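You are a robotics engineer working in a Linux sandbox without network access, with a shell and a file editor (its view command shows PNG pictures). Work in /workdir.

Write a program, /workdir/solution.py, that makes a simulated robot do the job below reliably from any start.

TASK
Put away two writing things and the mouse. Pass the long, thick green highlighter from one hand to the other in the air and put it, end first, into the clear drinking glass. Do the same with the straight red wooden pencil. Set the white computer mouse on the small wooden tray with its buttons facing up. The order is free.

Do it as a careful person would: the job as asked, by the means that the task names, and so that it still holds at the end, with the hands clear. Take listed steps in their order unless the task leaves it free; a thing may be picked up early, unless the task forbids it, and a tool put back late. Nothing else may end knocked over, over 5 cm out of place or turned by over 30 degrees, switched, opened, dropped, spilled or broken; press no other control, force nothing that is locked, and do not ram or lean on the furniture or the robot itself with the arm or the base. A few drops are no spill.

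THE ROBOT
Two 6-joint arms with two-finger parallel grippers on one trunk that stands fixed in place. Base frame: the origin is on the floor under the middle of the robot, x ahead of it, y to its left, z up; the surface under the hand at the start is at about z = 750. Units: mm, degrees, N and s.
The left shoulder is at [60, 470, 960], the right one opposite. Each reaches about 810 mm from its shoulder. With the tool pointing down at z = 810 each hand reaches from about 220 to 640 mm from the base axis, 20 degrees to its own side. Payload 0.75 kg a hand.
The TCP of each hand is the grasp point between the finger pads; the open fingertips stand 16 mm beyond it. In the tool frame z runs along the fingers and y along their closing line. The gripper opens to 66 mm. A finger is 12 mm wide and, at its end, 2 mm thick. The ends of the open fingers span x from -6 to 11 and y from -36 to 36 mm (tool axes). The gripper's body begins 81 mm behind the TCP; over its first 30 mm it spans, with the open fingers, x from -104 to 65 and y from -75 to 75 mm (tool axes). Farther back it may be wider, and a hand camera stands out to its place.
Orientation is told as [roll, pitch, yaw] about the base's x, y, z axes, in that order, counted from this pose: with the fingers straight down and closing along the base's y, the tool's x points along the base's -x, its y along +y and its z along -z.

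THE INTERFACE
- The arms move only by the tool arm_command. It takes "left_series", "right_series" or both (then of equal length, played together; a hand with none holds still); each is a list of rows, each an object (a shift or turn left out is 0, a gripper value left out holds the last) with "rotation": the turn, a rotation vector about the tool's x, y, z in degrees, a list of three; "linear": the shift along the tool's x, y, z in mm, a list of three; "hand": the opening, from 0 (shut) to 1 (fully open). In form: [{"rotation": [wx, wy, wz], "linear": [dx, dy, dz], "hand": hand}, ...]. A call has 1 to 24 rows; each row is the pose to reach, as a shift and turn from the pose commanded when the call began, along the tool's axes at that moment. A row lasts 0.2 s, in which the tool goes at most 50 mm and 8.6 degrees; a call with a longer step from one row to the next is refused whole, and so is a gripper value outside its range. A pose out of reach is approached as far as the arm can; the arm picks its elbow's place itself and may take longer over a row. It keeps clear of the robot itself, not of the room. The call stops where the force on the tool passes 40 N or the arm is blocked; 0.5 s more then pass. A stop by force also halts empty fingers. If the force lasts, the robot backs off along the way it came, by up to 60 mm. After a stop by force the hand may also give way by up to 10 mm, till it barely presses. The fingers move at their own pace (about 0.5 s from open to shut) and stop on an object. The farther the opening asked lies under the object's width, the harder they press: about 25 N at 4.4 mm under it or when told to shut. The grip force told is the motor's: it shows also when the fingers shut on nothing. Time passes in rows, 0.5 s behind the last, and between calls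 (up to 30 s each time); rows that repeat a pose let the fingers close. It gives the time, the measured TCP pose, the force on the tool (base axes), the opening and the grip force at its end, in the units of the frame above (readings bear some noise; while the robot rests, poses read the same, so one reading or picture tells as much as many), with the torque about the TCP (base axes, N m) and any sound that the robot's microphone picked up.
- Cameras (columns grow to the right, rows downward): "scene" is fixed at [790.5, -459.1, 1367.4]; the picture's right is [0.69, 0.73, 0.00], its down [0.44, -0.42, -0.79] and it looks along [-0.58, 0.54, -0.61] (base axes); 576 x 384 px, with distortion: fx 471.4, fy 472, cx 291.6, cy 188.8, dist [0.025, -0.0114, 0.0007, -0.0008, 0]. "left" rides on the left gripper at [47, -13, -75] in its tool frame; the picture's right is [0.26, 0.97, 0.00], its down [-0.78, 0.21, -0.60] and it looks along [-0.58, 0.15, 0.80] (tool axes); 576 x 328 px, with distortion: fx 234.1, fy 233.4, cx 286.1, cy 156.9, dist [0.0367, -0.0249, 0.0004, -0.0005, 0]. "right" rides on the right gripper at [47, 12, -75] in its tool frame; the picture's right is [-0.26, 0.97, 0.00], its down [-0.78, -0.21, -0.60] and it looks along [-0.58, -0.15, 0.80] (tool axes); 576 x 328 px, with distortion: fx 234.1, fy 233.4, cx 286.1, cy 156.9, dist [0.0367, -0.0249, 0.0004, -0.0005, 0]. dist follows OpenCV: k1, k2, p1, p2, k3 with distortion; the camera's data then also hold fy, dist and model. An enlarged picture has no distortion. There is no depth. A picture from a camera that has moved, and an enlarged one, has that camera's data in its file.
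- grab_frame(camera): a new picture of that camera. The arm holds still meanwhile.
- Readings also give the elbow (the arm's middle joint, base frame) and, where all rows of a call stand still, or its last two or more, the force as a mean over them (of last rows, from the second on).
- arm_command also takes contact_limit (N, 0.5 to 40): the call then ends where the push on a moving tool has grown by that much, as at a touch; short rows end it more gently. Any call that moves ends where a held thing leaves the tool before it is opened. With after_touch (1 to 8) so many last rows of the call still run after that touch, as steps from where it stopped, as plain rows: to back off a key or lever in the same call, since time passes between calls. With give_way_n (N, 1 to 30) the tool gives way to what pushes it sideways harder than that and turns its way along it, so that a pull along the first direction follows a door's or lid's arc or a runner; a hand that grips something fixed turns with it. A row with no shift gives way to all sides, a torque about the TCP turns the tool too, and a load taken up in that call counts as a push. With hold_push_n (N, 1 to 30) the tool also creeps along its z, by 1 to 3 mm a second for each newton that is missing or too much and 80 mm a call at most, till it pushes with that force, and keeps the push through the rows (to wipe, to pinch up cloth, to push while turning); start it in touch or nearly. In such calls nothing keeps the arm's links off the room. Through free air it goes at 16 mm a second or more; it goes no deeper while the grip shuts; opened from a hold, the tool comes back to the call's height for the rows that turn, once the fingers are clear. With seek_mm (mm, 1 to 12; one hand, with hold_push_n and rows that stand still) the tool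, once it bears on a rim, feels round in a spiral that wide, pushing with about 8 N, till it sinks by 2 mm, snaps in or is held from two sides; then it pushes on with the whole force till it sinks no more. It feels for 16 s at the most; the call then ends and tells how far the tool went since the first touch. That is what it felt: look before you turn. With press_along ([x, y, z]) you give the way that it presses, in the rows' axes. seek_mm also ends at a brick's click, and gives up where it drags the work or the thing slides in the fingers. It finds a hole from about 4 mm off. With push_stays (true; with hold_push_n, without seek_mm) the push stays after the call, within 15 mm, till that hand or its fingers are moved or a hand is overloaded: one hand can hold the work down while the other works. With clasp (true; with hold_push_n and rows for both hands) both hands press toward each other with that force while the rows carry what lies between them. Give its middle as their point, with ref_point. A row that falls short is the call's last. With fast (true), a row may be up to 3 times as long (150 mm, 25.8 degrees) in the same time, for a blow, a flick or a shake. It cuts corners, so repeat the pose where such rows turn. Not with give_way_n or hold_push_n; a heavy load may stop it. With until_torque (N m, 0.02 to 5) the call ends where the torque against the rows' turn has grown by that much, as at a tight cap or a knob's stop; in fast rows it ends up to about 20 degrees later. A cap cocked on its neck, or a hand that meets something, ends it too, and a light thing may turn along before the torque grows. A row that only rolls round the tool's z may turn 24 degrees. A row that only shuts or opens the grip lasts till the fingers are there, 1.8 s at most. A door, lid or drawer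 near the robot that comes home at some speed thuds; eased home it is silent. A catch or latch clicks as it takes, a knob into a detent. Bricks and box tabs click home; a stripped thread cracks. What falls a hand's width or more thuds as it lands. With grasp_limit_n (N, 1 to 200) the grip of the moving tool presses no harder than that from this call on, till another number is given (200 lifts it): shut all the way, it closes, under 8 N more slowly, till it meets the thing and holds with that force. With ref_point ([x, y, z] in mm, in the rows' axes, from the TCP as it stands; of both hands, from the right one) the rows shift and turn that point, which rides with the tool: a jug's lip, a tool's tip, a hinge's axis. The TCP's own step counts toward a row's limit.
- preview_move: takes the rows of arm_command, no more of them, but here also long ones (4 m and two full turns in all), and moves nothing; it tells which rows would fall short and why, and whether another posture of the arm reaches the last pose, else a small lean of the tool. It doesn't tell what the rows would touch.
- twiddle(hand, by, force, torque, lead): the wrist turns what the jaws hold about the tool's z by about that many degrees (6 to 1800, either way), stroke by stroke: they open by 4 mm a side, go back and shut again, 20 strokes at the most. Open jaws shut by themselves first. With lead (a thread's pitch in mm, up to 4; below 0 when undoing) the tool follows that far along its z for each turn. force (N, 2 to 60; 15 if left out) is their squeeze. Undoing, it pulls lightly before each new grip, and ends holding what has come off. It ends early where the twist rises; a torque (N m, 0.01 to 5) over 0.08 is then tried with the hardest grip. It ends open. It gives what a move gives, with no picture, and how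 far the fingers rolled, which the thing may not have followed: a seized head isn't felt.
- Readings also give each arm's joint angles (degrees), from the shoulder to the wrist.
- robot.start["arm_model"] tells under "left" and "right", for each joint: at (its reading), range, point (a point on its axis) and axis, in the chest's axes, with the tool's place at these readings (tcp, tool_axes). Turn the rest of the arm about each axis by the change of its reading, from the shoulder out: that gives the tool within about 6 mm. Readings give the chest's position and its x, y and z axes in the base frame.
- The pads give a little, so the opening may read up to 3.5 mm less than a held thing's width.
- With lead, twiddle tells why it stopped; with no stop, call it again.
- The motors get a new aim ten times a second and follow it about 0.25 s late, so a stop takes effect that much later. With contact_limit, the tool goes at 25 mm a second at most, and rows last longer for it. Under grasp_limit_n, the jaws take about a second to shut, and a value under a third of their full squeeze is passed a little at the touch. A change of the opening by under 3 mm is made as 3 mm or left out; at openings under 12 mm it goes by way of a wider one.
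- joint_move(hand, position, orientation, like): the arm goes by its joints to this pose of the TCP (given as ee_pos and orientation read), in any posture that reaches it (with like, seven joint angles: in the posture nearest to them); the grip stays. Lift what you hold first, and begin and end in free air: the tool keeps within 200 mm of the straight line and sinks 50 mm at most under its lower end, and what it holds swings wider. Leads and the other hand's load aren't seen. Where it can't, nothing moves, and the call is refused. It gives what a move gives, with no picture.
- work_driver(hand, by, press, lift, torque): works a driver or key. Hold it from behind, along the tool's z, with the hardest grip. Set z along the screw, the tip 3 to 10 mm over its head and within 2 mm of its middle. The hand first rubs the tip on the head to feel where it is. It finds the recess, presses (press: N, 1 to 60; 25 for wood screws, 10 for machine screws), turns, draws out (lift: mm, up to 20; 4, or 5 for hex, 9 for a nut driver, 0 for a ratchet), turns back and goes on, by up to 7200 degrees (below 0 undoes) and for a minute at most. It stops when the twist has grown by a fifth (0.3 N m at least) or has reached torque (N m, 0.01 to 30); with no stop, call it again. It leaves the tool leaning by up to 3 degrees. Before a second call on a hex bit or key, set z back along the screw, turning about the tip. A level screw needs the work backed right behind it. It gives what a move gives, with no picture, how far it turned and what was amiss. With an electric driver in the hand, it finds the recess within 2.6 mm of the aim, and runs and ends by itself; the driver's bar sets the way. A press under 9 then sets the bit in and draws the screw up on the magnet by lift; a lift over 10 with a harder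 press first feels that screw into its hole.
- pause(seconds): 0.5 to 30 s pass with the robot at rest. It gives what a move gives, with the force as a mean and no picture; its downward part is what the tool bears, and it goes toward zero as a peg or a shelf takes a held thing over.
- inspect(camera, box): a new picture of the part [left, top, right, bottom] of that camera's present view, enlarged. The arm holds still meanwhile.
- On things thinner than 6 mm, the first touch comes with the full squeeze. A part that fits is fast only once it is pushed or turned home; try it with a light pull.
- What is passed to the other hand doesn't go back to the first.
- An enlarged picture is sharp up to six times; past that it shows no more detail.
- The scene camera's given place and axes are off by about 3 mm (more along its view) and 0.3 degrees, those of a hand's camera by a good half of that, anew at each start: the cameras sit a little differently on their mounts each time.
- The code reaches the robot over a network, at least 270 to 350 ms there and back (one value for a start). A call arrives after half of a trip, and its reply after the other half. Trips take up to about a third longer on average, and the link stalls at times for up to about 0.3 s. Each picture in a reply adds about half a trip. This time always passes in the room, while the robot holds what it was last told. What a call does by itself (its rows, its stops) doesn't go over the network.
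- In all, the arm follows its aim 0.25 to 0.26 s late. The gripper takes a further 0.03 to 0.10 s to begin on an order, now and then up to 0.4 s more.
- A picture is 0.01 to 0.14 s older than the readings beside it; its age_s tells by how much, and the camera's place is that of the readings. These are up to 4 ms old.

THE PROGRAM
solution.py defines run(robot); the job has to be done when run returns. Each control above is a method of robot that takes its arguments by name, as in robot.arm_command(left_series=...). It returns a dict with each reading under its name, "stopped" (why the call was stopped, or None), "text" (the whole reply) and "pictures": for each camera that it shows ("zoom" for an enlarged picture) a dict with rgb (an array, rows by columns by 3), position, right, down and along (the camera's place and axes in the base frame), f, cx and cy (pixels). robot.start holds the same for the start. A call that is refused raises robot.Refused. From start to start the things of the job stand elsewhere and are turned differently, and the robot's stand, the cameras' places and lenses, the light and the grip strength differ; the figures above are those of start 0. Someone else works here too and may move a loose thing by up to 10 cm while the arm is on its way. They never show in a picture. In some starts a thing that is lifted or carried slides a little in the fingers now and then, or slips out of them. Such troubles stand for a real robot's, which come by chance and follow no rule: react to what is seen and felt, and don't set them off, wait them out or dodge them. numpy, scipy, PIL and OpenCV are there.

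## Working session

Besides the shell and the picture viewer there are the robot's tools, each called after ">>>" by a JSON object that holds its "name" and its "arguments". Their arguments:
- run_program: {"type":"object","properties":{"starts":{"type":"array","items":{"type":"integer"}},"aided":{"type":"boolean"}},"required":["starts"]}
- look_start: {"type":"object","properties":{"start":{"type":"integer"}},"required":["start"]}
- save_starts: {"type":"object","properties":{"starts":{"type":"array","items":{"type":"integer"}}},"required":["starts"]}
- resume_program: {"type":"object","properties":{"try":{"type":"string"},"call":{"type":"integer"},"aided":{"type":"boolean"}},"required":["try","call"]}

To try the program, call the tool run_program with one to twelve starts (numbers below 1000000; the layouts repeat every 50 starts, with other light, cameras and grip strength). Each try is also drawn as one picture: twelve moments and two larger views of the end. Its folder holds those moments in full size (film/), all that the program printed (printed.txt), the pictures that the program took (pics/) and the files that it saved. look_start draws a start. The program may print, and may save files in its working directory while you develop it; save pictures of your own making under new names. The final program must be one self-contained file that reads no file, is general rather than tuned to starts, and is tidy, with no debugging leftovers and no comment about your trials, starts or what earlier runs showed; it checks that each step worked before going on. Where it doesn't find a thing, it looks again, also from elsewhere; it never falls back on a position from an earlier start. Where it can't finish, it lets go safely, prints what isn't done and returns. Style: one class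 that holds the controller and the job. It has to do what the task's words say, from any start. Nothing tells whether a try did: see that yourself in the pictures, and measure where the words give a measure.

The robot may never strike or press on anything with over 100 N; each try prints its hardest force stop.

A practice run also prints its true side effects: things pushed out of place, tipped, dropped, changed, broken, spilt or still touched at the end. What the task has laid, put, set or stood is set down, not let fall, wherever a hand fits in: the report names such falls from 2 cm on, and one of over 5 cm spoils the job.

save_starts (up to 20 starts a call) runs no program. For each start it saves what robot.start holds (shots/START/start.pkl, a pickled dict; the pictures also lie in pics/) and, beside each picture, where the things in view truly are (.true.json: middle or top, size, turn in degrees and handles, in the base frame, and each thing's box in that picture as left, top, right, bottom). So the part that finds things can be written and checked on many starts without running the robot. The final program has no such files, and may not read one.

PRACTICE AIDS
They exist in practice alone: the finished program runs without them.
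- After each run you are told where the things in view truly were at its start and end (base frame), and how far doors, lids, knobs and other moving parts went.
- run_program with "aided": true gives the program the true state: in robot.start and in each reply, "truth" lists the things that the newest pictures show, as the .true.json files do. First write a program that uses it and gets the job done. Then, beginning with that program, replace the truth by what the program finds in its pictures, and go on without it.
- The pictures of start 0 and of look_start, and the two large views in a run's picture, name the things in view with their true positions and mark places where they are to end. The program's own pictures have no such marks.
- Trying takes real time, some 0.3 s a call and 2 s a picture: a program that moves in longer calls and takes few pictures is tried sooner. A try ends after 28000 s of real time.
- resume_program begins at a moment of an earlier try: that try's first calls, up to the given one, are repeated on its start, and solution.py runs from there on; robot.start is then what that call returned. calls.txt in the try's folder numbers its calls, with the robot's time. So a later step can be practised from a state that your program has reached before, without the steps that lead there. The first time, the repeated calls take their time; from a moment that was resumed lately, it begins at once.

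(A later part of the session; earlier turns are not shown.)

```bash
cd /workdir && sed -n 80,200p runs/027_start224/dbg.txt | cut -c1-220; cat src/c_pictures.py
```

```text
[84 187s]   adopt pencil right False  [480. 232. 754.] sup 0.47 
[84 187s]   adopt pencil right False  [ 288. -196.  762.] sup 0.33 
[84 187s]   adopt pencil right False  [488. 274. 754.] sup 0.33 
[84 187s]   adopt pencil right False  [472. 190. 754.] sup 0.33 
[85 192s] travel right [ 299.9 -469.8 1080.2] miss [-0.   0.4  2. ] [-0.1 -0.3 -0.4] q [  0 -22 108   2  93  -1] w 66.0 F [-9.4, 0.7, -9.9] cpu 0.0
[86 196s] travel left [221.5 367.7 996.1] miss [-0.2 -0.5  0.2] [ 0.3 -0.  -0.4] q [ 32 -32 127  -5  85  -2] w 66.0 F [8.1, -3.1, 6.7] cpu 0.0
[87 196s]   adopt pencil left False  [492. 198. 754.] sup 0.52 
[87 196s]   adopt pencil left False  [500. 240. 754.] sup 0.48 
[87 196s]   adopt pencil left False  [486. 308. 754.] sup 0.48 
[87 196s]   adopt pencil left False  [248. 178. 754.] sup 1.00 
[88 201s] travel left [ 300.1  470.2 1080.2] miss [-0.6  0.8  2.2] [-0.3 -0.5 -0.3] q [  0 -22 104  -6 101   2] w 66.0 F [-9.9, -0.5, -10.8] cpu 0.0
[89 204s] travel right [ 221.2 -368.6  996.4] miss [-0.9  0.9  0.5] [-0.1 -0.1  0. ] q [ 32 -33 132   3  78  -4] w 66.0 F [9.7, 3.4, 6.0] cpu 0.0
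[90 204s]   adopt pencil right False  [ 236. -254.  762.] sup 0.33 
[90 204s]   adopt pencil right False  [ 220. -178.  762.] sup 0.33 
[90 204s]   adopt pencil right False  [ 306. -256.  762.] sup 0.33 
[90 204s]   adopt pencil right False  [ 192. -232.  762.] sup 0.33 
[91 209s] travel right [ 299.9 -469.8 1080.2] miss [-0.9 -0.5  2.1] [ 0.  -0.2  0.1] q [  0 -23 108   2  94   0] w 66.0 F [-10.3, 1.6, -8.5] cpu 0.0
[92 214s] travel left [437.7 132.9 996.1] miss [-0.8 -1.1  0.1] [0.3 0.1 0.1] q [41 30 56 -5 95  0] w 66.0 F [-19.0, 17.4, -10.1] cpu 0.0
[93 214s]   adopt pencil left False  [626. 410. 754.] sup 0.63 
[93 214s]   adopt pencil left False  [634. 368. 754.] sup 0.63 
[93 214s]   adopt pencil left False  [494. 222. 754.] sup 0.63 
[93 214s]   adopt pencil left False  [484. 180. 754.] sup 0.63 
[94 218s] travel left [426.  281.7 996.1] miss [-0.1  0.4  1.1] [-0.3 -0.3  0.3] q [27 10 86 -6 84  0] w 66.0 F [17.6, -9.9, 4.9] cpu 0.0
[95 218s]   adopt pencil left True  [492. 204. 754.] sup 0.49 (array([489.6, 194.8, 754. ]), [0.24, 0.97, 0.0])
[96 222s] travel left [ 300.1  470.2 1080.2] miss [-0.9 -1.3 -1.3] [0.2 0.3 0.3] q [  0 -22 104  -5 101   1] w 66.0 F [12.2, -0.9, 4.9] cpu 0.0
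[97 227s] travel right [ 437.6 -133.9  996.4] miss [-1.1  0.9  0.9] [ 0.  -0.1 -0.1] q [42 29 60  2 87 -2] w 66.0 F [-17.3, -15.1, -7.7] cpu 0.0
[98 227s]   adopt pencil right False  [484. 464. 754.] sup 0.00 
[98 227s]   adopt pencil right False  [500. 392. 754.] sup 0.00 
[98 227s]   adopt pencil right False  [480. 350. 754.] sup 0.00 
[99 233s] travel right [ 299.9 -469.8 1080.2] miss [-1.8  0.3 -0. ] [-0.3  0.1 -0.2] q [  0 -23 108   3  93  -1] w 66.0 F [12.7, 2.2, 6.3] cpu 0.0
[100 236s] travel left [415.  422.4 996.1] miss [ 1.  -0.9  2.8] [ 0.2 -0.5  0.1] q [ 7  0 98 -5 82  0] w 66.0 F [-14.2, 1.5, -5.2] cpu 0.0
[101 236s]   adopt pencil left False  [670. 434. 754.] sup 0.47 
[101 236s]   adopt pencil left False  [660. 392. 754.] sup 0.47 
[101 236s]   adopt pencil left False  [506. 250. 754.] sup 0.47 
[101 236s]   adopt pencil left False  [490. 190. 754.] sup 0.47 
[102 240s] travel left [ 300.1  470.2 1080.2] miss [-0.8  1.3 -1.4] [-0.1  0.1  0.1] q [ -1 -22 104  -6 101   1] w 66.0 F [11.7, -1.2, 5.5] cpu 0.0
[103 244s] travel right [ 425.6 -282.6  996.4] miss [ 1.8 -0.   1.6] [ 0.2 -0.6 -0.2] q [27  9 90  2 77 -2] w 66.0 F [-12.2, -7.3, -3.2] cpu 0.0
[105 249s] travel right [ 299.9 -469.8 1080.2] miss [-1.6  0.9 -1.4] [-0.3  0.1 -0.2] q [  0 -23 109   3  93   0] w 66.0 F [11.7, 1.3, 5.1] cpu 0.0
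[106 253s] travel left [309.1 139.7 996.1] miss [ 0.7 -0.9  1.8] [-0.2 -0.4 -0.1] q [53 10 85 -6 85  0] w 66.0 F [-9.5, 14.2, -6.0] cpu 0.0
[107 253s]   adopt pencil left False  [480. 226. 754.] sup 0.43 
[107 253s]   adopt pencil left False  [472. 184. 754.] sup 0.43 
[107 253s]   adopt pencil left False  [462. 296. 754.] sup 0.43 
[107 253s]   adopt pencil left False  [492. 352. 754.] sup 0.43 
[108 258s] travel left [294.7 290.5 996.1] miss [ 0.6 -0.4 -0.8] [ 0.1 -0.2  0.1] q [ 37 -11 111  -5  81  -1] w 66.0 F [11.3, -9.6, 2.8] cpu 0.0
[109 258s]   adopt pencil left True  [248. 176. 754.] sup 1.00 (array([249.3, 176.8, 754. ]), [-0.73, -0.68, 0.0])
[110 263s] travel left [167.3 223.  947.3] miss [-0.1 -0.   1.1] [ 0.3 -0.1 -0.1] q [ 75 -18 128 -19  65  61] w 66.0 F [3.2, -10.8, 3.5] cpu 0.0
[111 263s]   see left sur 0 high 0.00 REJ penc 0.00 REJ
[113 271s] travel left [264.7 269.7 947.3] miss [ 2.  -1.1  2.8] [-0.6 -0.5  0.1] q [ 36 -14 124   9  65 -61] w 66.0 F [-10.1, 5.8, -2.9] cpu 0.1
[114 271s]   see left sur 10 high 0.95[-3.1  1.4  0.1] mous 0.75[-3.1  1.4 -0.2] penc 0.00 REJ tray 0.86[-3.1  1.4 -0.1]
[116 279s] travel left [ 300.1  470.2 1080.2] miss [1.3 1.3 2.3] [-0.1 -0.4 -0.1] q [ -1 -21 103  -5 101   1] w 66.0 F [-9.3, -0.2, -10.2] cpu 0.0
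[117 283s] travel right [ 309.2 -140.7  996.4] miss [1.4 2.8 1.8] [-0.1 -0.5 -0.1] q [53 10 89  2 77 -2] w 66.0 F [-9.3, -13.7, -5.8] cpu 0.0
[118 283s]   adopt pencil right False  [490. 264. 754.] sup 0.53 
[118 283s]   adopt pencil right False  [482. 222. 754.] sup 0.53 
[118 283s]   adopt pencil right False  [484. 392. 754.] sup 0.53 
[118 283s]   adopt pencil right False  [474. 180. 754.] sup 0.53 
[119 289s] travel right [ 299.9 -469.8 1080.2] miss [-0.3  1.1  2.1] [-0.4 -0.1 -0.2] q [  0 -22 108   3  94   0] w 66.0 F [0.8, 1.9, -9.4] cpu 0.0
[120 292s] travel left [277.1 427.4 996.1] miss [-1.2 -1.1 -0.5] [ 0.2 -0.  -0.1] q [ 11 -26 123  -5  83  -1] w 66.0 F [11.5, -1.1, 6.0] cpu 0.0
[121 292s]   adopt pencil left False  [304. 236. 754.] sup 0.72 
[121 292s]   adopt pencil left False  [260. 196. 754.] sup 0.99 
[121 292s]   adopt pencil left False  [682. 432. 754.] sup 0.99 
[121 292s]   adopt pencil left False  [508. 268. 754.] sup 0.99 
[122 296s] travel left [ 300.1  470.2 1080.2] miss [-1.   0.8  2.1] [-0.2 -0.6 -0.1] q [  0 -22 103  -6 101   2] w 66.0 F [-9.9, -0.5, -11.7] cpu 0.0
[123 299s] travel right [ 294.5 -291.5  996.4] miss [2.1 0.4 2.1] [ 0.2 -0.5 -0.2] q [ 37 -12 115   2  73  -3] w 66.0 F [-9.5, -7.2, -3.8] cpu 0.0
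[124 299s]   adopt pencil right False  [ 284. -198.  762.] sup 0.47 
[124 299s]   adopt pencil right False  [ 242. -176.  762.] sup 0.47 
[124 299s]   adopt pencil right False  [ 328. -220.  762.] sup 0.47 
[124 299s]   adopt pencil right False  [ 298. -278.  762.] sup 0.47 
[124 299s]   !! find ['pencil'] the pencil is nowhere to be seen
[124 299s]   !! prepare [] the pencil is nowhere to be seen
[125 299s]   see scene sur 0 mous 0.98[ 0. -0.  0.] tray 0.98[0.  0.4 0. ]
[125 299s] DONE find ['tray'] cpu 0
[126 299s]   see scene sur 1 glas 0.99[ 0.  0. -0.] mous 0.98[-0.1 -0.2  0. ] tray 0.98[ 0.   0.1 -0. ]
[126 299s] DONE find ['mouse'] cpu 0
[126 299s] DONE plan_grasp ['mouse'] cpu 0
[127 307s] travel right [263.6 -74.5 811.1] miss [0.4 2.2 0.6] [ 0.2 -0.6  0.2] q [ 63  31  95   3  53 -38] w 66.0 F [-4.8, -14.0, 3.0] cpu 0.0
[128 307s]   see right sur 9 high 1.00[-1.3 -0.3 -2.9] mous 0.93[-2.1 -1.6 -2.2]
[129 309s] grip right 66 -> 66.0 0.1
[130 311s] slide right [264.5 -72.7 788.1] miss [-0.3 -0.7 -0.3] [ 0.1  0.1 -0.5] q [ 63  33  96   2  50 -38] w 66.0 F [2.1, 3.7, 5.5] cpu 0.0
[131 311s]   see right sur 0 high 1.00[ 0.1 -0.1 -0.2] mous 0.93[-0.1 -0.2 -0.2]
[134 317s] slide right [264.7 -72.4 771.1] miss [0.4 0.2 0.1] [ 0.1 -0.2 -0. ] q [ 63  35  96   2  48 -38] w 66.0 F [8.8, 13.6, -8.0] cpu 0.0
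[135 317s]   see right sur 0 mous 0.87[ 0.   0.  -0.4]
[136 320s] slide right [264.7 -72.3 763.6] miss [2.3 4.  2.2] [ 0.4 -0.4 -0. ] q [ 63  36  95   2  47 -38] w 66.0 F [-7.0, -16.3, 6.6] cpu 0.0
[138 324s] grip right 0 -> 56.9 33.5
[138 324s]   attach mouse right [10.9  0.  16. ] [1.0, -0.0, -0.01]
[140 326s]   see right sur 1 mous 0.89[-0.   0.1 -0.2]
[140 326s]      held mous [10.9  0.1 15.7] ang -0.6 ('map-truth', array([-0.2, -3.7,  0.3]))
[140 326s] DONE pick ['mouse', 'right'] cpu 1
[142 336s] travel right [ 273.6 -230.   801.8] miss [ 0.4 -1.6 -0. ] [-0.  -0.1  0.3] q [ 48  14 127   1  38  77] w 56.6 F [6.7, 8.0, -9.3] cpu 0.3
[143 338s] travel right [ 270.5 -237.9  807.8] miss [-1.3 -2.8 -1.7] [ 0.7  0.3 -0.1] q [ 48  13 128   1  39  61] w 56.6 F [6.2, 10.1, -8.8] cpu 0.0
[143 338s] NOTE drop [-3.5 -6.3  0. ] 15.641066871752997
[144 339s] grip right 66 -> 66.0 0.0
[145 341s] grip right 0 -> 0.0 25.1
[145 341s]   !! put_mouse [] the mouse has left the right hand
[146 343s] grip right 12.0 -> 12.0 0.1
[147 346s] slide right [ 269.1 -240.5  862.4] miss [ 2.2 -0.2  0.6] [0.2 0.  0.3] q [ 48   4 125   1  50  61] w 12.0 F [-0.8, -0.6, -10.4] cpu 0.0
[148 351s] travel right [ 299.9 -469.8 1080.2] miss [-0.5  1.   1.2] [-0.4  0.  -0.1] q [  0 -23 108   3  93   0] w 12.0 F [-6.9, 1.7, -9.1] cpu 0.0
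[149 351s]   see scene sur 1 tray 0.75[ 0.9 -1.   0. ]
[149 351s]   adopt mouse scene True HOME [ 265.  -225.9  759. ] sup 1.00 (array([ 254.7, -222.7,  761.1]), [-0.94, 0.33, 0.1])
[150 351s]   see scene sur 0 tray 0.75[ 0.  -0.1  0. ]
[150 351s]   adopt mouse scene True HOME [ 266.  -226.4  759. ] sup 1.00 (array([ 255.6, -223.1,  761.1]), [-0.94, 0.33, 0.1])
[151 357s] travel right [ 219.9 -301.3  986.6] miss [-0.1  0.4  0.7] [-0.3 -0.  -0. ] q [ 46 -31 133   4  64  -4] w 12.0 F [0.4, -1.3, 6.7] cpu 0.0
[152 357s]   see right sur 3 glas 0.76[0.6 2.1 0.6] tray 0.81[0.9 2.4 0.3]
[152 357s]   adopt mouse right True HOME [ 265.8 -226.   759. ] sup 0.99 (array([ 253.9, -225. ,  758.3]), [-0.95, 0.29, 0.09])
[153 361s] travel right [ 271.1 -314.5  986.6] miss [0.1 0.4 2.4] [ 0.2 -0.3 -0.4] q [ 28 -22 126  14  68 -60] w 12.0 F [-8.8, -4.3, -6.2] cpu 0.0
[154 361s]   see right sur 1 high 1.00[-0.   1.2 -0. ] tray 0.82[ 1.1  0.2 -0.3]
[154 361s]   adopt mouse right True HOME [ 267.2 -227.3  759. ] sup 0.97 (array([ 254.2, -225.2,  756.9]), [-0.95, 0.29, 0.1])
[156 369s] travel right [ 186.7 -261.3  986.6] miss [-0.1  0.9 -0.2] [-0.2 -0.3 -0.3] q [ 67 -26 130  -8  67  56] w 12.0 F [2.2, 8.3, 0.7] cpu 0.1
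[157 369s]   see right sur 3 tray 0.82[ 1.   3.2 -0.1]
[157 369s]   adopt mouse right True HOME [ 266.9 -225.6  759. ] sup 0.99 (array([ 256. , -224.7,  758. ]), [-0.95, 0.32, 0.05])
[157 369s]   !! check_home ['mouse', 'scene'] the mouse is not seen at the tray
[157 369s] DONE recover ['mouse'] cpu 1
[158 369s]   see scene sur 0 tray 0.75[ 0.5 -0.8  0. ]
[158 369s] DONE find ['tray'] cpu 0
[160 369s]   adopt mouse scene False  [480. -36. 750.] sup 0.33 
[161 369s]   adopt mouse scene False  [414. 126. 758.] sup 0.25 
[162 369s]   adopt mouse scene False  [ 664. -134.  750.] sup 0.21 
[163 369s]   adopt mouse scene True  [ 246. -232.  758.] sup 1.00 (array([ 255.3, -226.1,  757.7]), [-0.94, 0.33, 0.1])
[163 369s] DONE find ['mouse'] cpu 1
[163 369s] DONE plan_grasp ['mouse'] cpu 0
[164 376s] grip right 66.0 -> 66.0 0.1
[165 380s] travel right [ 263.1 -229.6  817.8] miss [2.  3.3 1.8] [-0.8 -0.1  0.2] q [ 46  11 127  12  41  58] w 66.0 F [-8.1, -7.6, 4.3] cpu 0.0
# ---------------------------------------------------------------- pictures

def blurred(image, sigma):
    return cv2.GaussianBlur(image, (0, 0), sigma)


def gradient(image):
    return np.stack(np.gradient(image, axis=(0, 1)), -1)


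def develop(picture):
    """Takes the distortion out of a picture and splits it into the shades that the things stand out in."""
    focal = np.array([picture["f"], picture.get("fy", picture["f"])])
    centre = np.array([picture["cx"], picture["cy"]])
    rgb = np.asarray(picture["rgb"], np.float32)
    if picture.get("dist") is not None:
        lens = np.array([[focal[0], 0, centre[0]], [0, focal[1], centre[1]], [0, 0, 1]])
        grid = cv2.initUndistortRectifyMap(lens, np.array(picture["dist"]), None, lens, rgb.shape[1::-1], cv2.CV_32FC1)
        rgb = cv2.remap(rgb, *grid, cv2.INTER_CUBIC, borderMode=cv2.BORDER_REPLICATE).clip(0)
    rgb = blurred(rgb, 0.7)
    grey = rgb.mean(2)
    rgb /= np.median(rgb[grey >= np.percentile(grey, 70)], 0) + 1
    red, green, blue = rgb.transpose(2, 0, 1)
    grey = rgb.mean(2)
    dark = -np.log(grey + 0.08)
    shades = {
        "green": 3 * (green - np.maximum(red, blue)) / (green + red + 0.3),
        "red": 2 * (red - green) / (red + green + 0.3),
        "brown": 3 * (red - blue) / (red + blue + 0.3),
        "blue": blurred(30 * (blue - (red + green) / 2) / (grey + 0.5), 1).clip(-1, 1.5),
        "white": np.float32((grey > 0.35) & (np.ptp(rgb, axis=2) < 0.2 * grey + 0.03)),
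        "dark": dark,
        "light": 2.5 * grey.clip(0, 1.15),
        "thread": 6 * cv2.morphologyEx(dark, cv2.MORPH_TOPHAT, np.ones((7, 7), np.uint8)),
    }
    axes = Rotation.from_matrix(np.c_[picture["right"], picture["down"], picture["along"]]).as_matrix()
    return Record(shades=shades, focal=focal, centre=centre, size=np.array(grey.shape[::-1]),
                  pose=frame(picture["position"], axes))


def pixels(view, points):
    """Where points that are given in the camera's axes show."""
    return points[..., :2] / np.maximum(points[..., 2:], 5) * view.focal + view.centre


def sample(image, where):
    where = where.astype(np.float32)
    return cv2.remap(image, where[..., 0], where[..., 1], cv2.INTER_LINEAR, borderMode=cv2.BORDER_REPLICATE)


def trace(view, pose, edge):
    """Points along an edge of a thing at this pose before the camera, and the edge's normals in the picture."""
    points = edge.points
    flat = pixels(view, place(pose, points))
    if edge.kind == "outline":
        order = cv2.convexHull(flat.astype(np.float32), returnPoints=False)[:, 0]
        points, flat = points[np.r_[order, order[0]]], flat[np.r_[order, order[0]]]
    steps = np.diff(flat, axis=0)
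    lengths = norm(steps, axis=1) + 1e-9
    ends = np.r_[0, np.cumsum(lengths)]
    marks = np.arange(0.5, ends[-1], max(1.0, ends[-1] / 1500))
    piece = np.searchsorted(ends, marks) - 1
    points = points[piece] + np.diff(points, axis=0)[piece] * ((marks - ends[piece]) / lengths[piece])[:, None]
    normals = steps[piece, ::-1] * [1, -1] / lengths[piece, None]
    seen = place(pose, points)
    shows = (seen[:, 2] > 25) & (np.abs(pixels(view, seen) - view.size / 2) < view.size / 2 - 5).all(1)
    if edge.kind == "outline":
        shows &= (points[:, 0] > edge.span[0]) & (points[:, 0] < edge.span[1])
    elif edge.core is not None:
        facing = seen - place(pose, edge.core)
        shows &= (facing * seen).sum(1) < -0.42 * norm(facing, axis=1) * norm(seen, axis=1)
    keep = np.flatnonzero(shows)
    keep = keep[::max(1, round(np.sqrt(len(keep)) / 5))]
    return points[keep], normals[keep]


def edge_evidence(view, edge, where, normals, reach, blur, scale):
    """From 0 to 1: how much the picture looks like the edge, each half pixel along the normals."""
    offsets = np.arange(-2 * (reach + 12), 2 * (reach + 12) + 1) / 2
    rays = where[:, None] + offsets[:, None] * normals[:, None]
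    sideways = normals[:, None, ::-1] * [-1, 1]
    strength = 0
    for shade in edge.shades:
        profile = sum(sample(view.shades[shade], rays + s * sideways) for s in (-1.2, 0, 1.2)) / 3
        if edge.kind == "line":
            profile = gaussian_filter1d(profile, blur + 0.3 * edge.width * scale)
            flank = int(min(3 + 2 * blur + 1.4 * edge.width * scale, 20))
            peak = profile - np.maximum(np.roll(profile, flank, 1), np.roll(profile, -flank, 1))
            answer = peak * (1 + blur) * (2 + 4 / edge.width)
        else:
            answer = -gaussian_filter1d(profile, 2 * blur, order=1) * (blur + 1) * 7.5
        strength = strength + answer[:, 24:-24].clip(0)
    return strength / (strength + 0.5)


def best_shift(slopes, weights, evidence, start, reach, rng):
    """Searches the whitened state for the step that lays the most edge points on evidence."""
    _, gains, ways = np.linalg.svd(slopes * np.sqrt(weights / weights.sum())[:, None], full_matrices=False)
    count = max(1, np.count_nonzero(gains > 0.05))
    ways, spread = ways[:count], 1 / np.sqrt(1 + (4 * gains[:count] / reach) ** 2)
    effect, known, rows = ways @ slopes.T, ways @ start, np.arange(len(slopes))

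    def best(steps):
        column = np.rint(2 * (steps @ effect + reach)).astype(int).clip(0, evidence.shape[1] - 1)
        return steps[np.argmax(evidence[rows, column] @ weights - 0.5 * ((known + steps) ** 2).sum(1))]

    step = np.zeros(count)
    for size in (1.3, 1, 0.5, 0.25):
        step = best(step + np.vstack([np.zeros(count), rng.normal(size=(800, count)) * spread * size]))
    for way in list(np.diag(spread)) * 2:
        step = best(step + np.linspace(-3, 3, 49)[:, None] * way)
    return step @ ways


def plan_evidence(view, where, shade):
    """How much each of these places looks like a piece of an outline, for 16 ways that the outline may face."""
    ways = [direction(22.5 * k)[:2] for k in range(16)]
    plan = sample(view.shades[shade], where)
    plan = 3 * blurred(plan, 1) if shade == "blue" else 1.5 * blurred((plan - 0.1).clip(0), 0.8)
    plan -= blurred(plan, 5)
    if shade == "thread":
        return np.array([np.tanh(3 * plan)] * len(ways))
    slope = gradient(plan)
    evidence = np.array([np.tanh(-10 * slope @ way) for way in ways])
    if shade == "blue":  # a white thing's tint is faint, so the shadow round its foot counts as well
        curvature = gradient(gradient(blurred(sample(view.shades["dark"], where), 1.5)))
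        evidence += [np.tanh(-150 * curvature @ way @ way) for way in ways]
    return evidence


def outline_scores(evidence, length, width, power):
    """For each inner cell of the plan: the mean evidence along an outline round it at its best turn, and that turn."""
    curve = oval(length, width, power, 20000)
    run = np.r_[0, np.cumsum(norm(np.diff(curve, axis=0), axis=1))]
    picks = np.searchsorted(run, np.linspace(0, run[-1], 49)[:-1] + 1).clip(1)
    points, normals = curve[picks], (curve[picks] - curve[picks - 1])[:, ::-1] * [1, -1]
    rows, columns = np.subtract(evidence.shape[1:], 2 * PLAN_MARGIN)
    yaws = np.arange(0, 180, 180 if length == width else 3 if width < 20 else 6)
    scores = np.zeros((len(yaws), rows, columns), np.float32)
    for score, yaw in zip(scores, yaws):
        spin = turn(0, 0, yaw)[:2, :2].T
        for (i, j), normal in zip(np.rint(points @ spin / PLAN_CELL).astype(int) + PLAN_MARGIN, normals @ spin):
            score += evidence[round(heading(normal) / 22.5) % 16, i:i + rows, j:j + columns]
    return scores.max(0) / len(points), yaws[scores.argmax(0)]


def patches(view, camera, thing):
    """Yields the places on the table, the likeliest first, where the picture has an outline like the thing's."""
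    shades, height, *shape = thing.patch
    xs, ys = np.arange(40, 840, PLAN_CELL), np.arange(-660, 660, PLAN_CELL)
    inner = slice(PLAN_MARGIN, -PLAN_MARGIN)
    seen = place(inv(camera), block(xs, ys, [TABLE + height])).reshape(len(xs), len(ys), 3)
    where = pixels(view, seen)
    inside = (seen[..., 2] > 25) & (np.abs(where - view.size / 2) < view.size / 2).all(2)
    for shade in shades.split():
        score, yaw = outline_scores(np.float32(plan_evidence(view, where, shade) * inside), *shape)
        if "white" in shades:
            score *= 5 * (blurred(sample(view.shades["white"], where) * inside, 6)[inner, inner] - 0.8).clip(0)
        for _ in range(4):
            i, j = np.unravel_index(score.argmax(), score.shape)
            if score[i, j] > 0.15:
                yield frame((xs[inner][i], ys[inner][j], TABLE + thing.lift), turn(0, 0, yaw[i, j]))
            score[max(i - 20, 0):i + 21, max(j - 20, 0):j + 21] = 0
```

```bash
cd /workdir && cat src/a_geometry.py src/b_shapes.py
```

```text
"""Puts the mouse on the tray, and passes the highlighter and the pencil into the glass.

One Gaussian belief holds what is not known exactly: the offsets of the joints and the cameras,
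and where the things lie on the table or sit in the fingers. Each picture refines it by fitting
the things' edges. Poses are 4 x 4 frames; lengths are in mm and angles in degrees.
"""
import itertools
from functools import partial
from types import SimpleNamespace as Record

import cv2
import numpy as np
from numpy.linalg import inv, norm
from scipy.ndimage import gaussian_filter1d
from scipy.spatial import ConvexHull
from scipy.spatial.distance import cdist
from scipy.spatial.transform import Rotation

HANDS = ("left", "right")
JOINTS = [0, 1, 3, 4, 5, 6]  # the real joints among the seven readings
TABLE = 750.0
FULL_OPENING = 66.0
FINGERTIP = 16.0  # how far the fingers reach beyond the TCP
DOWN = np.diag([-1.0, 1.0, -1.0])  # the tool's axes at roll = pitch = yaw = 0


# ---------------------------------------------------------------- geometry

def turn(*vector):
    return cv2.Rodrigues(np.radians(np.array(vector, float)))[0]


def frame(origin=(0, 0, 0), axes=np.eye(3)):
    pose = np.eye(4)
    pose[:3, :3], pose[:3, 3] = axes, origin
    return pose


def nudge(six):
    """The frame of a shift and a rotation vector."""
    return frame(six[:3], turn(*six[3:]))


def between(start, end):
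    """The shift and rotation vector, in the start's axes, that lead to the end."""
    step = inv(start) @ end
    return np.r_[step[:3, 3], Rotation.from_matrix(step[:3, :3]).as_rotvec(degrees=True)]


def place(pose, points):
    return np.asarray(points, float) @ pose[:3, :3].T + pose[:3, 3]


def heading(vector):
    return np.degrees(np.arctan2(vector[1], vector[0]))


def direction(azimuth, elevation=0):
    return turn(0, 0, azimuth) @ turn(0, -elevation, 0)[:, 0]


def raised(pose, height):
    return frame((0, 0, height)) @ pose


def other(hand):
    return HANDS[1 - HANDS.index(hand)]


def block(xs, ys, zs):
    return np.array(list(itertools.product(xs, ys, zs)), float)


def ring(x, radius, count=24):
    """A closed circle round the x axis."""
    angle = np.linspace(0, 2 * np.pi, count + 1)
    return np.c_[np.full(count + 1, x), radius * np.cos(angle), radius * np.sin(angle)]


def solid(corners):
    """A convex body: its corners, its face planes and points along its edges."""
    hull = ConvexHull(corners)
    sides = np.unique(np.sort(np.vstack([hull.simplices[:, pair] for pair in ([0, 1], [1, 2], [2, 0])])), axis=0)
    cloud = np.vstack([np.linspace(a, b, 2 + int(norm(a - b) / 45)) for a, b in hull.points[sides]])
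    return Record(corners=hull.points[hull.vertices], planes=np.unique(hull.equations.round(4), axis=0),
                  cloud=np.unique(cloud.round(1), axis=0))


def outside(body, points):
    """How far, at least, each point lies outside a convex solid."""
    return (points @ body.planes[:, :3].T + body.planes[:, 3]).max(-1)


def screened(body, eye, points, margin):
    """Whether the grown solid stands between the eye and each point."""
    height = body.planes[:, :3] @ eye + body.planes[:, 3] - margin
    rate = (points - eye) @ body.planes[:, :3].T + 1e-9
    crossing = -height / rate
    return np.where(rate < 0, crossing, 0).max(1).clip(0) < np.where(rate > 0, crossing, 1).min(1).clip(None, 1)


# ---------------------------------------------------------------- shapes

def outline(shade, points, span=(-np.inf, np.inf)):
    """The silhouette of a convex part that is strong in a shade, as far as it lies in a span of x."""
    return Record(kind="outline", shades=shade.split(), points=points, span=span)


def border(shade, points, core=None):
    """A fixed curve with the shade on one side. It shows where it faces away from its core."""
    return Record(kind="border", shades=[shade], points=np.array(points, float), core=core)


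def line(width, points, core=None):
    """A thin dark line."""
    return Record(kind="line", shades=["dark"], points=np.array(points, float), core=core, width=width)


def band(shade, x, radius, side):
    """The end of a pen's coloured stretch, which goes on to the given side."""
    return border(shade, ring(x, radius)[::-side], (x, 0, 0))


def oval(length, width, power, count):
    """A closed curve between an ellipse (power 2) and a rectangle."""
    angle = np.linspace(0, 2 * np.pi, count + 1)
    circle = np.c_[np.cos(angle), np.sin(angle)]
    return np.sign(circle) * np.abs(circle) ** (2 / power) * [length / 2, width / 2]


def mouse_top(plan):
    """The points of the mouse's dome over these places; x points to the buttons."""
    share = (np.abs(plan / [55.4, 28.3]) ** 3.3).sum(1) ** (1 / 3.3)
    return np.c_[plan, 3.5 + (16 - plan[:, 0] / 58) * (1 - share.clip(0, 1) ** 2.75) ** (1 / 2.75)]


MOUSE_SHELL = np.vstack([mouse_top(oval(110.8, 56.6, 3.3, 36) * size) for size in (1, 0.99, 0.96, 0.9, 0.8, 0.6, 0.3)])
MARKER_BARREL = np.vstack([ring(-54, 7.4), ring(56, 8.1), ring(58.6, 7), ring(59.7, 4.5)])
OPAQUE = {"mouse": solid(MOUSE_SHELL[::3]), "highlighter": solid(np.vstack([ring(-61, 8, 8), ring(61, 8, 8)]))}
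GLASS_RIM = ring(91.5, 39, 48)[:, [1, 2, 0]]
TRAY_BOX = block((-59.6, 59.6), (-39.6, 39.6), (0.3, 11.5))

# lift: height of the thing's origin when it lies on the table
# opening, loose: of the fingers, to pick it up and to let it go
# grips: how far behind its middle and how high over its underside the fingertips close, the best first
# stub: how much of a pen stays behind the fingers of the hand that takes it over
# patch: shades, height, length, width and squareness of the outline to search for
THINGS = {
    "highlighter": Record(
        lift=8.5, length=122, girth=17, opening=31, loose=31, stub=18,
        grips=[(25, 0), (42, 0), (5, 0), (25, 3), (42, 3)], patch=("green", 8.5, 114, 17, 10),
        cloud=np.vstack([ring(x, 8.5, 6) for x in np.linspace(-61, 61, 13)]),
        edges=[outline("green", MARKER_BARREL, (-50, 54)), outline("green", MARKER_BARREL, (57, 62)),
               band("green", -54, 7.4, 1), band("green", 14.3, 8, -1), band("green", 17.9, 8, 1)]),
    "pencil": Record(
        lift=4, length=174, girth=8, opening=22, loose=24, stub=28,
        grips=[(25, 0), (45, 0), (5, 0), (62, 0)], patch=("red", 4, 133, 8, 10),
        cloud=np.vstack([ring(x, 4, 4) for x in np.linspace(-87, 87, 22)]),
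        edges=[outline("red", np.vstack([ring(-63, 3.2), ring(72.3, 3.2)]), (-61, 67)),
               outline("red", np.vstack([ring(-85.8, 3.5), ring(-77.3, 3.5)])),
               band("red", -63, 3.2, 1), band("red", 72.3, 3.2, -1)]),
    "mouse": Record(
        lift=0, girth=58, opening=66, loose=60.8, grips=[(4, 0), (4, 3), (18, 0), (18, 3), (4, 6)],
        patch=("blue white", 9, 112, 58, 2.8), cloud=MOUSE_SHELL[::2],
        edges=[*(outline("blue light dark", MOUSE_SHELL, span) for span in ((-60, -35), (-35, 35), (35, 60))),
               line(0.5, mouse_top(np.linspace((12.2, -22), (12.2, 22), 13)), (12, 0, -25)),
               line(0.5, mouse_top(np.linspace((13, 0), (48, 0), 10)), (20, 0, -60))]),
    "tray": Record(
        lift=0, patch=("brown", 8, 120, 80, 20), cloud=block(np.linspace(-60, 60, 13), np.linspace(-40, 40, 9), [12]),
        edges=[outline("brown", TRAY_BOX, span) for span in ((-61, -59), (-59, 59), (59, 61))]),
    "glass": Record(
        lift=0, patch=("thread", 91.5, 78, 78, 2),
        cloud=np.vstack([ring(z, 40)[:, [1, 2, 0]] for z in (30, 50, 70, 92)]),
        edges=[line(2.5, GLASS_RIM[start:start + 17], (0, 0, -9000)) for start in (0, 16, 32)]),
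}

FINGER_SECTIONS = ((16, -3, 9, 0, 2), (-15, -13, 18, 2, 17), (-55, -25, 33, 6, 27), (-76, -25, 33, 6, 27))
FINGER = np.vstack([block(s[1:3], s[3:5], s[:1]) for s in FINGER_SECTIONS])  # y counts from the pad
FINGERS = {side: solid(FINGER * [1, side, 1]) for side in (1, -1)}
FINGER_EDGE = np.array([[-10.4, 2.3, -10], [-1.3, -0.1, 16], [8, -0.1, 16], [8.3, 1.4, 16], [13.2, 14.1, -10]])
PALM = [solid(corners) for corners in (
    block((-35, 35), (-75, 75), (-103, -78)),      # rail
    block((-104, -30), (-28, 28), (-145, -92)),    # box on the back
    block((35, 70), (-30, 30), (-100, -70)),       # camera
    block((-38, 38), (-45, 45), (-240, -103)))]    # wrist


def finger_edges(width):
    """The outlines of both fingers as the hand's own camera sees them."""
    points = FINGER_EDGE + [0, width / 2, 0]
    return [border("dark", points), border("dark", points[::-1] * [1, -1, 1])]


def lying(name, pose):
    """The pose of a thing that lies on the table right under this one."""
    return frame((*pose[:2, 3], TABLE + THINGS[name].lift), turn(0, 0, heading(pose[:3, 0])))


PENS = ("highlighter", "pencil")
HOMES = {"mouse": "tray", "highlighter": "glass", "pencil": "glass"}
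GLASS_FLOOR, GLASS_TOP = 12.0, 92.0
FLOOR_BORE, TOP_BORE = 31.0, 37.0  # the glass's inner radii
TRAY_HALF = (60.0, 40.0)  # half its length and width
TRAY_SEAT = 9.0  # between the tray's floor and its rim, on which the ends of the mouse come to rest
PAD = np.array([3.0, 0.0, 7.0])  # the middle of the pads in the tool's frame
FIXED_OBSTACLES = np.vstack([
    block(range(620, 760, 35), range(-600, 601, 30), [TABLE + 65]),  # the clutter at the back of the table
    block([172], range(-600, 601, 20), (800, 830, 858)),             # the front and the top of the robot's trunk
    block((100, 135), range(-330, 331, 30), [858])])

HOVER = 45      # height of the fingertips for the look before a grasp
TOUCH = 2.5     # how far under the table the fingertips are aimed, to be sure that they reach it
CARRY = 36      # height at which a thing is carried over the table
BACK_OFF = 55   # how far a hand stays back from a pen before it takes it and after it lets go
OVER_RIM = 120  # from the floor of the glass to where a pen's lower end starts its way in
RELAY_COST = 7  # of setting a thing down on the way, to take it anew
ATTEMPTS = 7    # for each thing

# Standard deviations of shifts and turns
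SCENE_ERROR = [4, 4, 6, 0.35, 0.35, 0.35]
ARM_ERRORS = {"joints": [2, 1.2, 1.2, 4, 2.5, 4], "lens": [1.3, 1.3, 2.5, 0.2, 0.2, 0.2],
              "play": [0.8, 0.8, 0.8, 0.12, 0.12, 0.12]}
LYING = [6, 6, 0.1, 0.1, 0.1, 5]
PROPPED = [8, 8, 6, 7, 7, 6]
NUDGED = [1.5, 1.5, 0, 0, 0, 1.5]
GRIPPED = [2, 0.4, 1.5, 1, 3, 1]
SLID = np.array([4, 0.2, 2.5, 0.5, 5, 0.5])
LEANING = [4, 7, 7, 0.1, 9, 9]
SEATED = [4, 4, 3, 2, 3, 4]

PLAN_CELL = 2.0      # things are searched for in a plan of the table with cells of this size
PLAN_MARGIN = 50     # cells along the plan's sides in which no thing's middle is looked for
GOOD_SUPPORT = 0.62  # share of a thing's visible edges that a picture has to show
MOST_SURPRISE = 45   # squared standard deviations by which one picture may move the belief
```

```bash
cd /workdir && cat src/d_body.py
```

```text
class DeskTidier:
    """Controls both arms and does the job."""

    def __init__(self, robot):
        self.robot = robot
        self.rng = np.random.default_rng(0)
        self.arms = {hand: self.model_arm(hand) for hand in HANDS}
        self.slots, spreads = {}, []
        for key, spread in [("scene", SCENE_ERROR), *((name, LYING) for name in THINGS),
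                            *(((hand, part), spread) for hand in HANDS for part, spread in ARM_ERRORS.items())]:
            self.slots[key] = slice(len(spreads), len(spreads) + 6)
            spreads += spread
        self.mean, self.cov = np.zeros(len(spreads)), np.diag(np.square(spreads))
        self.anchors = {}  # the things whose place is known
        self.takers = {}   # the hand that each pen has been passed to
        self.done = set()
        self.inland = 400  # an x that lies well on the table: amid the things, once they are seen
        self.overview = develop(robot.start["pictures"]["scene"])
        self.note(robot.start)

    # ------------------------------------------------------------ the robot's body

    def model_arm(self, hand):
        start = self.robot.start
        model = start["arm_model"][hand]
        chest = frame(start["chest position"], np.transpose(start["chest axes"]))
        points = place(chest, model["point"])[JOINTS]
        axes = np.array(model["axis"])[JOINTS] @ chest[:3, :3].T
        axes /= norm(axes, axis=1, keepdims=True)
        links = []
        for near, far, width in ((1, 2, 55), (2, 4, 40)):
            along = points[far] - points[near]
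            across = np.cross(axes[1], along) / norm(along)
            box = block((0, 1), (-width, width), (-width, width)) @ np.array([along, across, axes[1]])
            links.append(solid(points[near] + box))
        lens = develop(start["pictures"][hand]).pose
        return Record(
            points=points, axes=axes, links=links, shoulder=points[1],
            zero=np.array(model["at"])[JOINTS], limits=np.array(model["range"])[JOINTS].T,
            home=chest @ frame(model["tcp"], Rotation.from_matrix(np.transpose(model["tool_axes"])).as_matrix()),
            mount=inv(self.read_pose(start, hand)) @ lens, q=None,
            command=self.read_pose(start, hand), aim=np.array(start[hand + "_joint angles"])[JOINTS],
            sure=False, drive=np.zeros(6))

    @staticmethod
    def read_pose(reply, hand):
        axes = Rotation.from_euler("xyz", reply[hand + "_orientation"], degrees=True).as_matrix()
        return frame(reply[hand + "_ee_pos"], axes @ DOWN)

    def chain(self, hand, q):
        """The tool's pose, each joint's screw (velocity at the origin, spin; per degree) and each link's motion."""
        arm, motion = self.arms[hand], np.eye(4)
        motions = []
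        for point, axis, angle in zip(arm.points, arm.axes, q - arm.zero):
            spin = turn(*axis * angle)
            motion = motion @ frame(point - spin @ point, spin)
            motions.append(motion)
        motions = np.array(motions)
        axes = np.einsum("kij,kj->ki", motions[:, :3, :3], arm.axes)
        points = np.einsum("kij,kj->ki", motions[:, :3, :3], arm.points) + motions[:, :3, 3]
        return motion @ arm.home, np.radians(np.c_[np.cross(points, axes), axes].T), motions

    def invert(self, hand, pose, q):
        """The joint angles near q that give the pose, or None."""
        q = np.array(q, float)
        weight = np.array([1, 1, 1, 200, 200, 200])
        for _ in range(25):
            now, screws, _ = self.chain(hand, q)
            error = np.r_[pose[:3, 3] - now[:3, 3], Rotation.from_matrix(pose[:3, :3] @ now[:3, :3].T).as_rotvec()]
            error *= weight
            if norm(error) < 0.03:
                return q
            slope = np.vstack([screws[:3] + np.cross(screws[3:].T, now[:3, 3]).T, screws[3:]]) * weight[:, None]
            step = np.linalg.solve(slope.T @ slope + 0.003 * np.eye(6), slope.T @ error)
            q += step / max(1, np.abs(step).max() / 30)
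            q[2] = max(q[2], self.arms[hand].limits[0, 2])
        return None

    def note(self, reply):
        """Takes in the readings of a reply."""
        self.reading = reply
        for hand in HANDS:
            self.note_pose(hand, self.read_pose(reply, hand), np.array(reply[hand + "_joint angles"])[JOINTS])
        return reply

    def note_pose(self, hand, pose, rough):
        """Sharpens the joint angles by the pose. What is known of the arm's play fades as it moves."""
        arm = self.arms[hand]
        q = self.invert(hand, pose, rough)
        q = rough if q is None or np.abs(q - rough).max() > 3 else q
        if arm.q is not None:
            self.fade((hand, "play"), np.exp(-norm(q - arm.q) / 30), ARM_ERRORS["play"])
        arm.q = q

    def width(self, hand):
        return self.reading[hand + "_grip_width"]

    def solids(self, hand, q, width):
        """The fingers and the other convex parts of an arm, each with its pose."""
        tool, _, motions = self.chain(hand, q + self.mean[self.slots[hand, "joints"]])
        tool = tool @ nudge(self.mean[self.slots[hand, "play"]])
        return ([(tool @ frame((0, side * width / 2, 0)), body) for side, body in FINGERS.items()]
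                + [(tool, body) for body in PALM] + list(zip(motions[1:3], self.arms[hand].links)))

    # ------------------------------------------------------------ the belief

    def fade(self, key, share, spread):
        """Keeps a share of what is known about one part of the state; the rest returns to the given spread."""
        slot = self.slots[key]
        self.mean[slot] *= share
        self.cov[slot] *= share
        self.cov[:, slot] *= share
        self.cov[slot, slot] += (1 - share ** 2) * np.diag(np.square(spread))

    def loosen(self, name, spread):
        self.cov[self.slots[name], self.slots[name]] += np.diag(np.square(spread))

    def lay(self, name, pose, spread=LYING):
        """From now on the thing is believed to rest at about this pose."""
        self.anchors[name] = Record(hand=None, pivot=pose, rest=np.eye(4))
        self.fade(name, 0, spread)

    def resting(self, name, pose):
        """The pose and the spread for a thing that has come down about here: on the table, or partly on another."""
        pose = lying(name, pose)
        plan = place(pose, THINGS[name].cloud)[:, :2]
        for each in self.anchors if name in HOMES else ():
            under = self.cloud(each)
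            if each != name and under[:, 2].max() < TABLE + 35 and cdist(plan, under[:, :2]).min() < 7:
                return raised(pose, 8), np.multiply(PROPPED, [1, 1, 1, 0.01 if name in PENS else 1, 1, 1])
        return pose, LYING

    def attach(self, name, hand, in_tool, pivot, spread):
        """From now on the thing is believed to ride with the hand; it may turn about the pivot."""
        self.anchors[name] = Record(hand=hand, pivot=frame(pivot), rest=inv(frame(pivot)) @ in_tool)
        self.fade(name, 0, spread)

    def bend(self, pose, slopes, key, state):
        """Applies one part of the state to a frame, and notes how the frame moves with it."""
        slot, bent = self.slots[key], pose @ nudge(state[self.slots[key]])
        spins = np.radians(pose[:3, :3])
        slopes[:, slot] = np.block([[pose[:3, :3], np.cross(bent[:3, 3], spins.T).T], [np.zeros((3, 3)), spins]])
        return bent, slopes

    def locate(self, name, state):
        """The true pose of a hand or a thing, and its screw for each entry of the state."""
        slopes = np.zeros((6, len(self.mean)))
        if name in HANDS:
            slot = self.slots[name, "joints"]
            tool, slopes[:, slot], _ = self.chain(name, self.arms[name].q + state[slot])
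            return self.bend(tool, slopes, (name, "play"), state)
        anchor = self.anchors[name]
        parent, slopes = self.locate(anchor.hand, state) if anchor.hand else (np.eye(4), slopes)
        pose, slopes = self.bend(parent @ anchor.pivot, slopes, name, state)
        return pose @ anchor.rest, slopes

    def locate_camera(self, view, state):
        if view.camera == "scene":
            return self.bend(view.pose, np.zeros((6, len(self.mean))), "scene", state)
        tool, slopes = self.locate(view.camera, state)
        return self.bend(tool @ self.arms[view.camera].mount, slopes, (view.camera, "lens"), state)

    def pose(self, name):
        return self.locate(name, self.mean)[0]

    def spot(self, name):
        return self.pose(name)[:3, 3]

    def cloud(self, name):
        return place(self.pose(name), THINGS[name].cloud)

    def holder(self, name):
        return self.anchors[name].hand if name in self.anchors else None

    def load(self, hand):
        return next((name for name in self.anchors if self.holder(name) == hand), None)

    def in_tool(self, name):
        return inv(self.pose(self.holder(name))) @ self.pose(name)

    def hidden(self, camera, eye, name, points, screens=OPAQUE):
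        """Which of the thing's points, in the base frame, the robot or one of these things hides from a camera."""
        bodies = []
        for hand in HANDS:
            parts = self.solids(hand, self.arms[hand].q, self.width(hand))
            bodies += parts[:2] if hand == camera else parts
        bodies += [(self.pose(each), OPAQUE[each]) for each in screens if each != name and each in self.anchors]
        covered = np.zeros(len(points), bool)
        for pose, body in bodies:
            own_eye, own_points = place(inv(pose), eye), place(inv(pose), points)
            covered |= screened(body, own_eye, own_points, 1 + 0.006 * norm(own_eye - body.corners.mean(0)))
        return covered

    def edges_in_view(self, view, names, state):
        """The visible edges of the named things or hands, and how they shift in the picture with the state."""
        camera, camera_slopes = self.locate_camera(view, state)
        found = []
        for index, name in enumerate(names):
            pose, slopes = self.locate(name, state)
            edges = finger_edges(self.width(name)) if name in HANDS else THINGS[name].edges
            for edge in edges:
                points, normals = trace(view, inv(camera) @ pose, edge)
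                points = place(pose, points)
                if len(points) and name not in HANDS:
                    shows = ~self.hidden(view.camera, camera[:3, 3], name, points)
                    points, normals = points[shows], normals[shows]
                if len(points) < 3:
                    continue
                seen = place(inv(camera), points)
                sideways = normals * view.focal / seen[:, 2:]
                pull = np.c_[sideways, -(sideways * seen[:, :2]).sum(1) / seen[:, 2]] @ camera[:3, :3].T
                scale = view.focal[0] / seen[:, 2].mean()
                swell = np.zeros((len(points), len(names)))
                swell[:, index] = (0.4 + 0.2 * scale) * (edge.kind != "line")
                found.append(Record(
                    name=name, edge=edge, where=pixels(view, seen), normals=normals, scale=scale, swell=swell,
                    slopes=np.c_[pull, np.cross(points, pull)] @ (slopes - camera_slopes)))
        return found

    def match(self, view, names):
        """Fits the belief to a picture without adopting the result. Tells how well each thing is borne out."""
        root, size = np.linalg.cholesky(self.cov), len(self.mean)
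        state, reach = np.zeros(size + len(names)), None  # whitened; the tail swells each thing's outline
        for stage in range(5):
            edges = self.edges_in_view(view, names, self.mean + root @ state[:size])
            if not edges:
                return Record(support={}, score=0, surprise=0, edges=[])
            slopes = np.vstack([np.c_[e.slopes @ root, e.swell] for e in edges])
            least = 3 + max(e.scale for e in edges)
            reach = int(np.clip(2.5 * norm(slopes, axis=1).max() if stage == 0 else reach / 2.5, least, 70))
            blur = np.clip(reach / 14, 0.8, 3)
            evidence = np.vstack([
                edge_evidence(view, e.edge, e.where + (e.swell @ state[size:])[:, None] * e.normals,
                              e.normals, reach, blur, e.scale) for e in edges])
            counts = np.concatenate([[len(e.where)] * len(e.where) for e in edges])
            noise = np.concatenate([[0.5 + 0.25 * e.scale] * len(e.where) for e in edges])
            step = np.zeros_like(state)
            if stage < 3:
                step = best_shift(slopes, 4 / np.sqrt(counts), evidence, state, reach, self.rng)
            offsets = np.linspace(-reach, reach, evidence.shape[1])
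            for _ in range(4):
                window = np.exp(-0.5 * ((offsets - (slopes @ step)[:, None]) / (blur + noise[:, None])) ** 2)
                votes = (evidence / (1 - evidence)) ** 3 * window
                measured = votes @ offsets / (votes.sum(1) + 1e-9)
                quality = (evidence * window).max(1) * np.exp(-0.1 * ((measured - slopes @ step) / noise) ** 2)
                weights = quality ** 2 / noise ** 2 / np.maximum(1, counts / 12)
                precision = np.eye(len(state)) + slopes.T @ (slopes * weights[:, None])
                step = np.linalg.solve(precision, slopes.T @ (weights * measured) - state)
            state = state + step
        for edge, good in zip(edges, np.split(quality, np.cumsum([len(e.where) for e in edges]))):
            edge.quality = good
        support = {}
        for name in {e.name for e in edges}:
            own = [e.quality for e in edges if e.name == name]
            if sum(map(len, own)) >= 15:
                support[name] = np.average([np.mean(q > 0.3) for q in own], weights=[len(q) ** 0.5 for q in own])
        return Record(mean=self.mean + root @ state[:size], cov=root @ inv(precision)[:size, :size] @ root.T,
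                      support=support, surprise=state[:size] @ state[:size], edges=edges,
                      score=quality @ (4 / np.sqrt(counts)) - 0.5 * state @ state)

    def absorb(self, view, names):
        """Refines the belief by those of the named things that the picture bears out, and returns them."""
        names = list(names)
        while names:
            fit = self.match(view, names)
            names = [name for name in names if name in fit.support]
            weakest = min(names, key=fit.support.get, default=None)
            if names and fit.support[weakest] >= GOOD_SUPPORT and fit.surprise < MOST_SURPRISE:
                self.mean, self.cov = fit.mean, (fit.cov + fit.cov.T) / 2
                return names
            names = [name for name in names if name != weakest]
        return []
```

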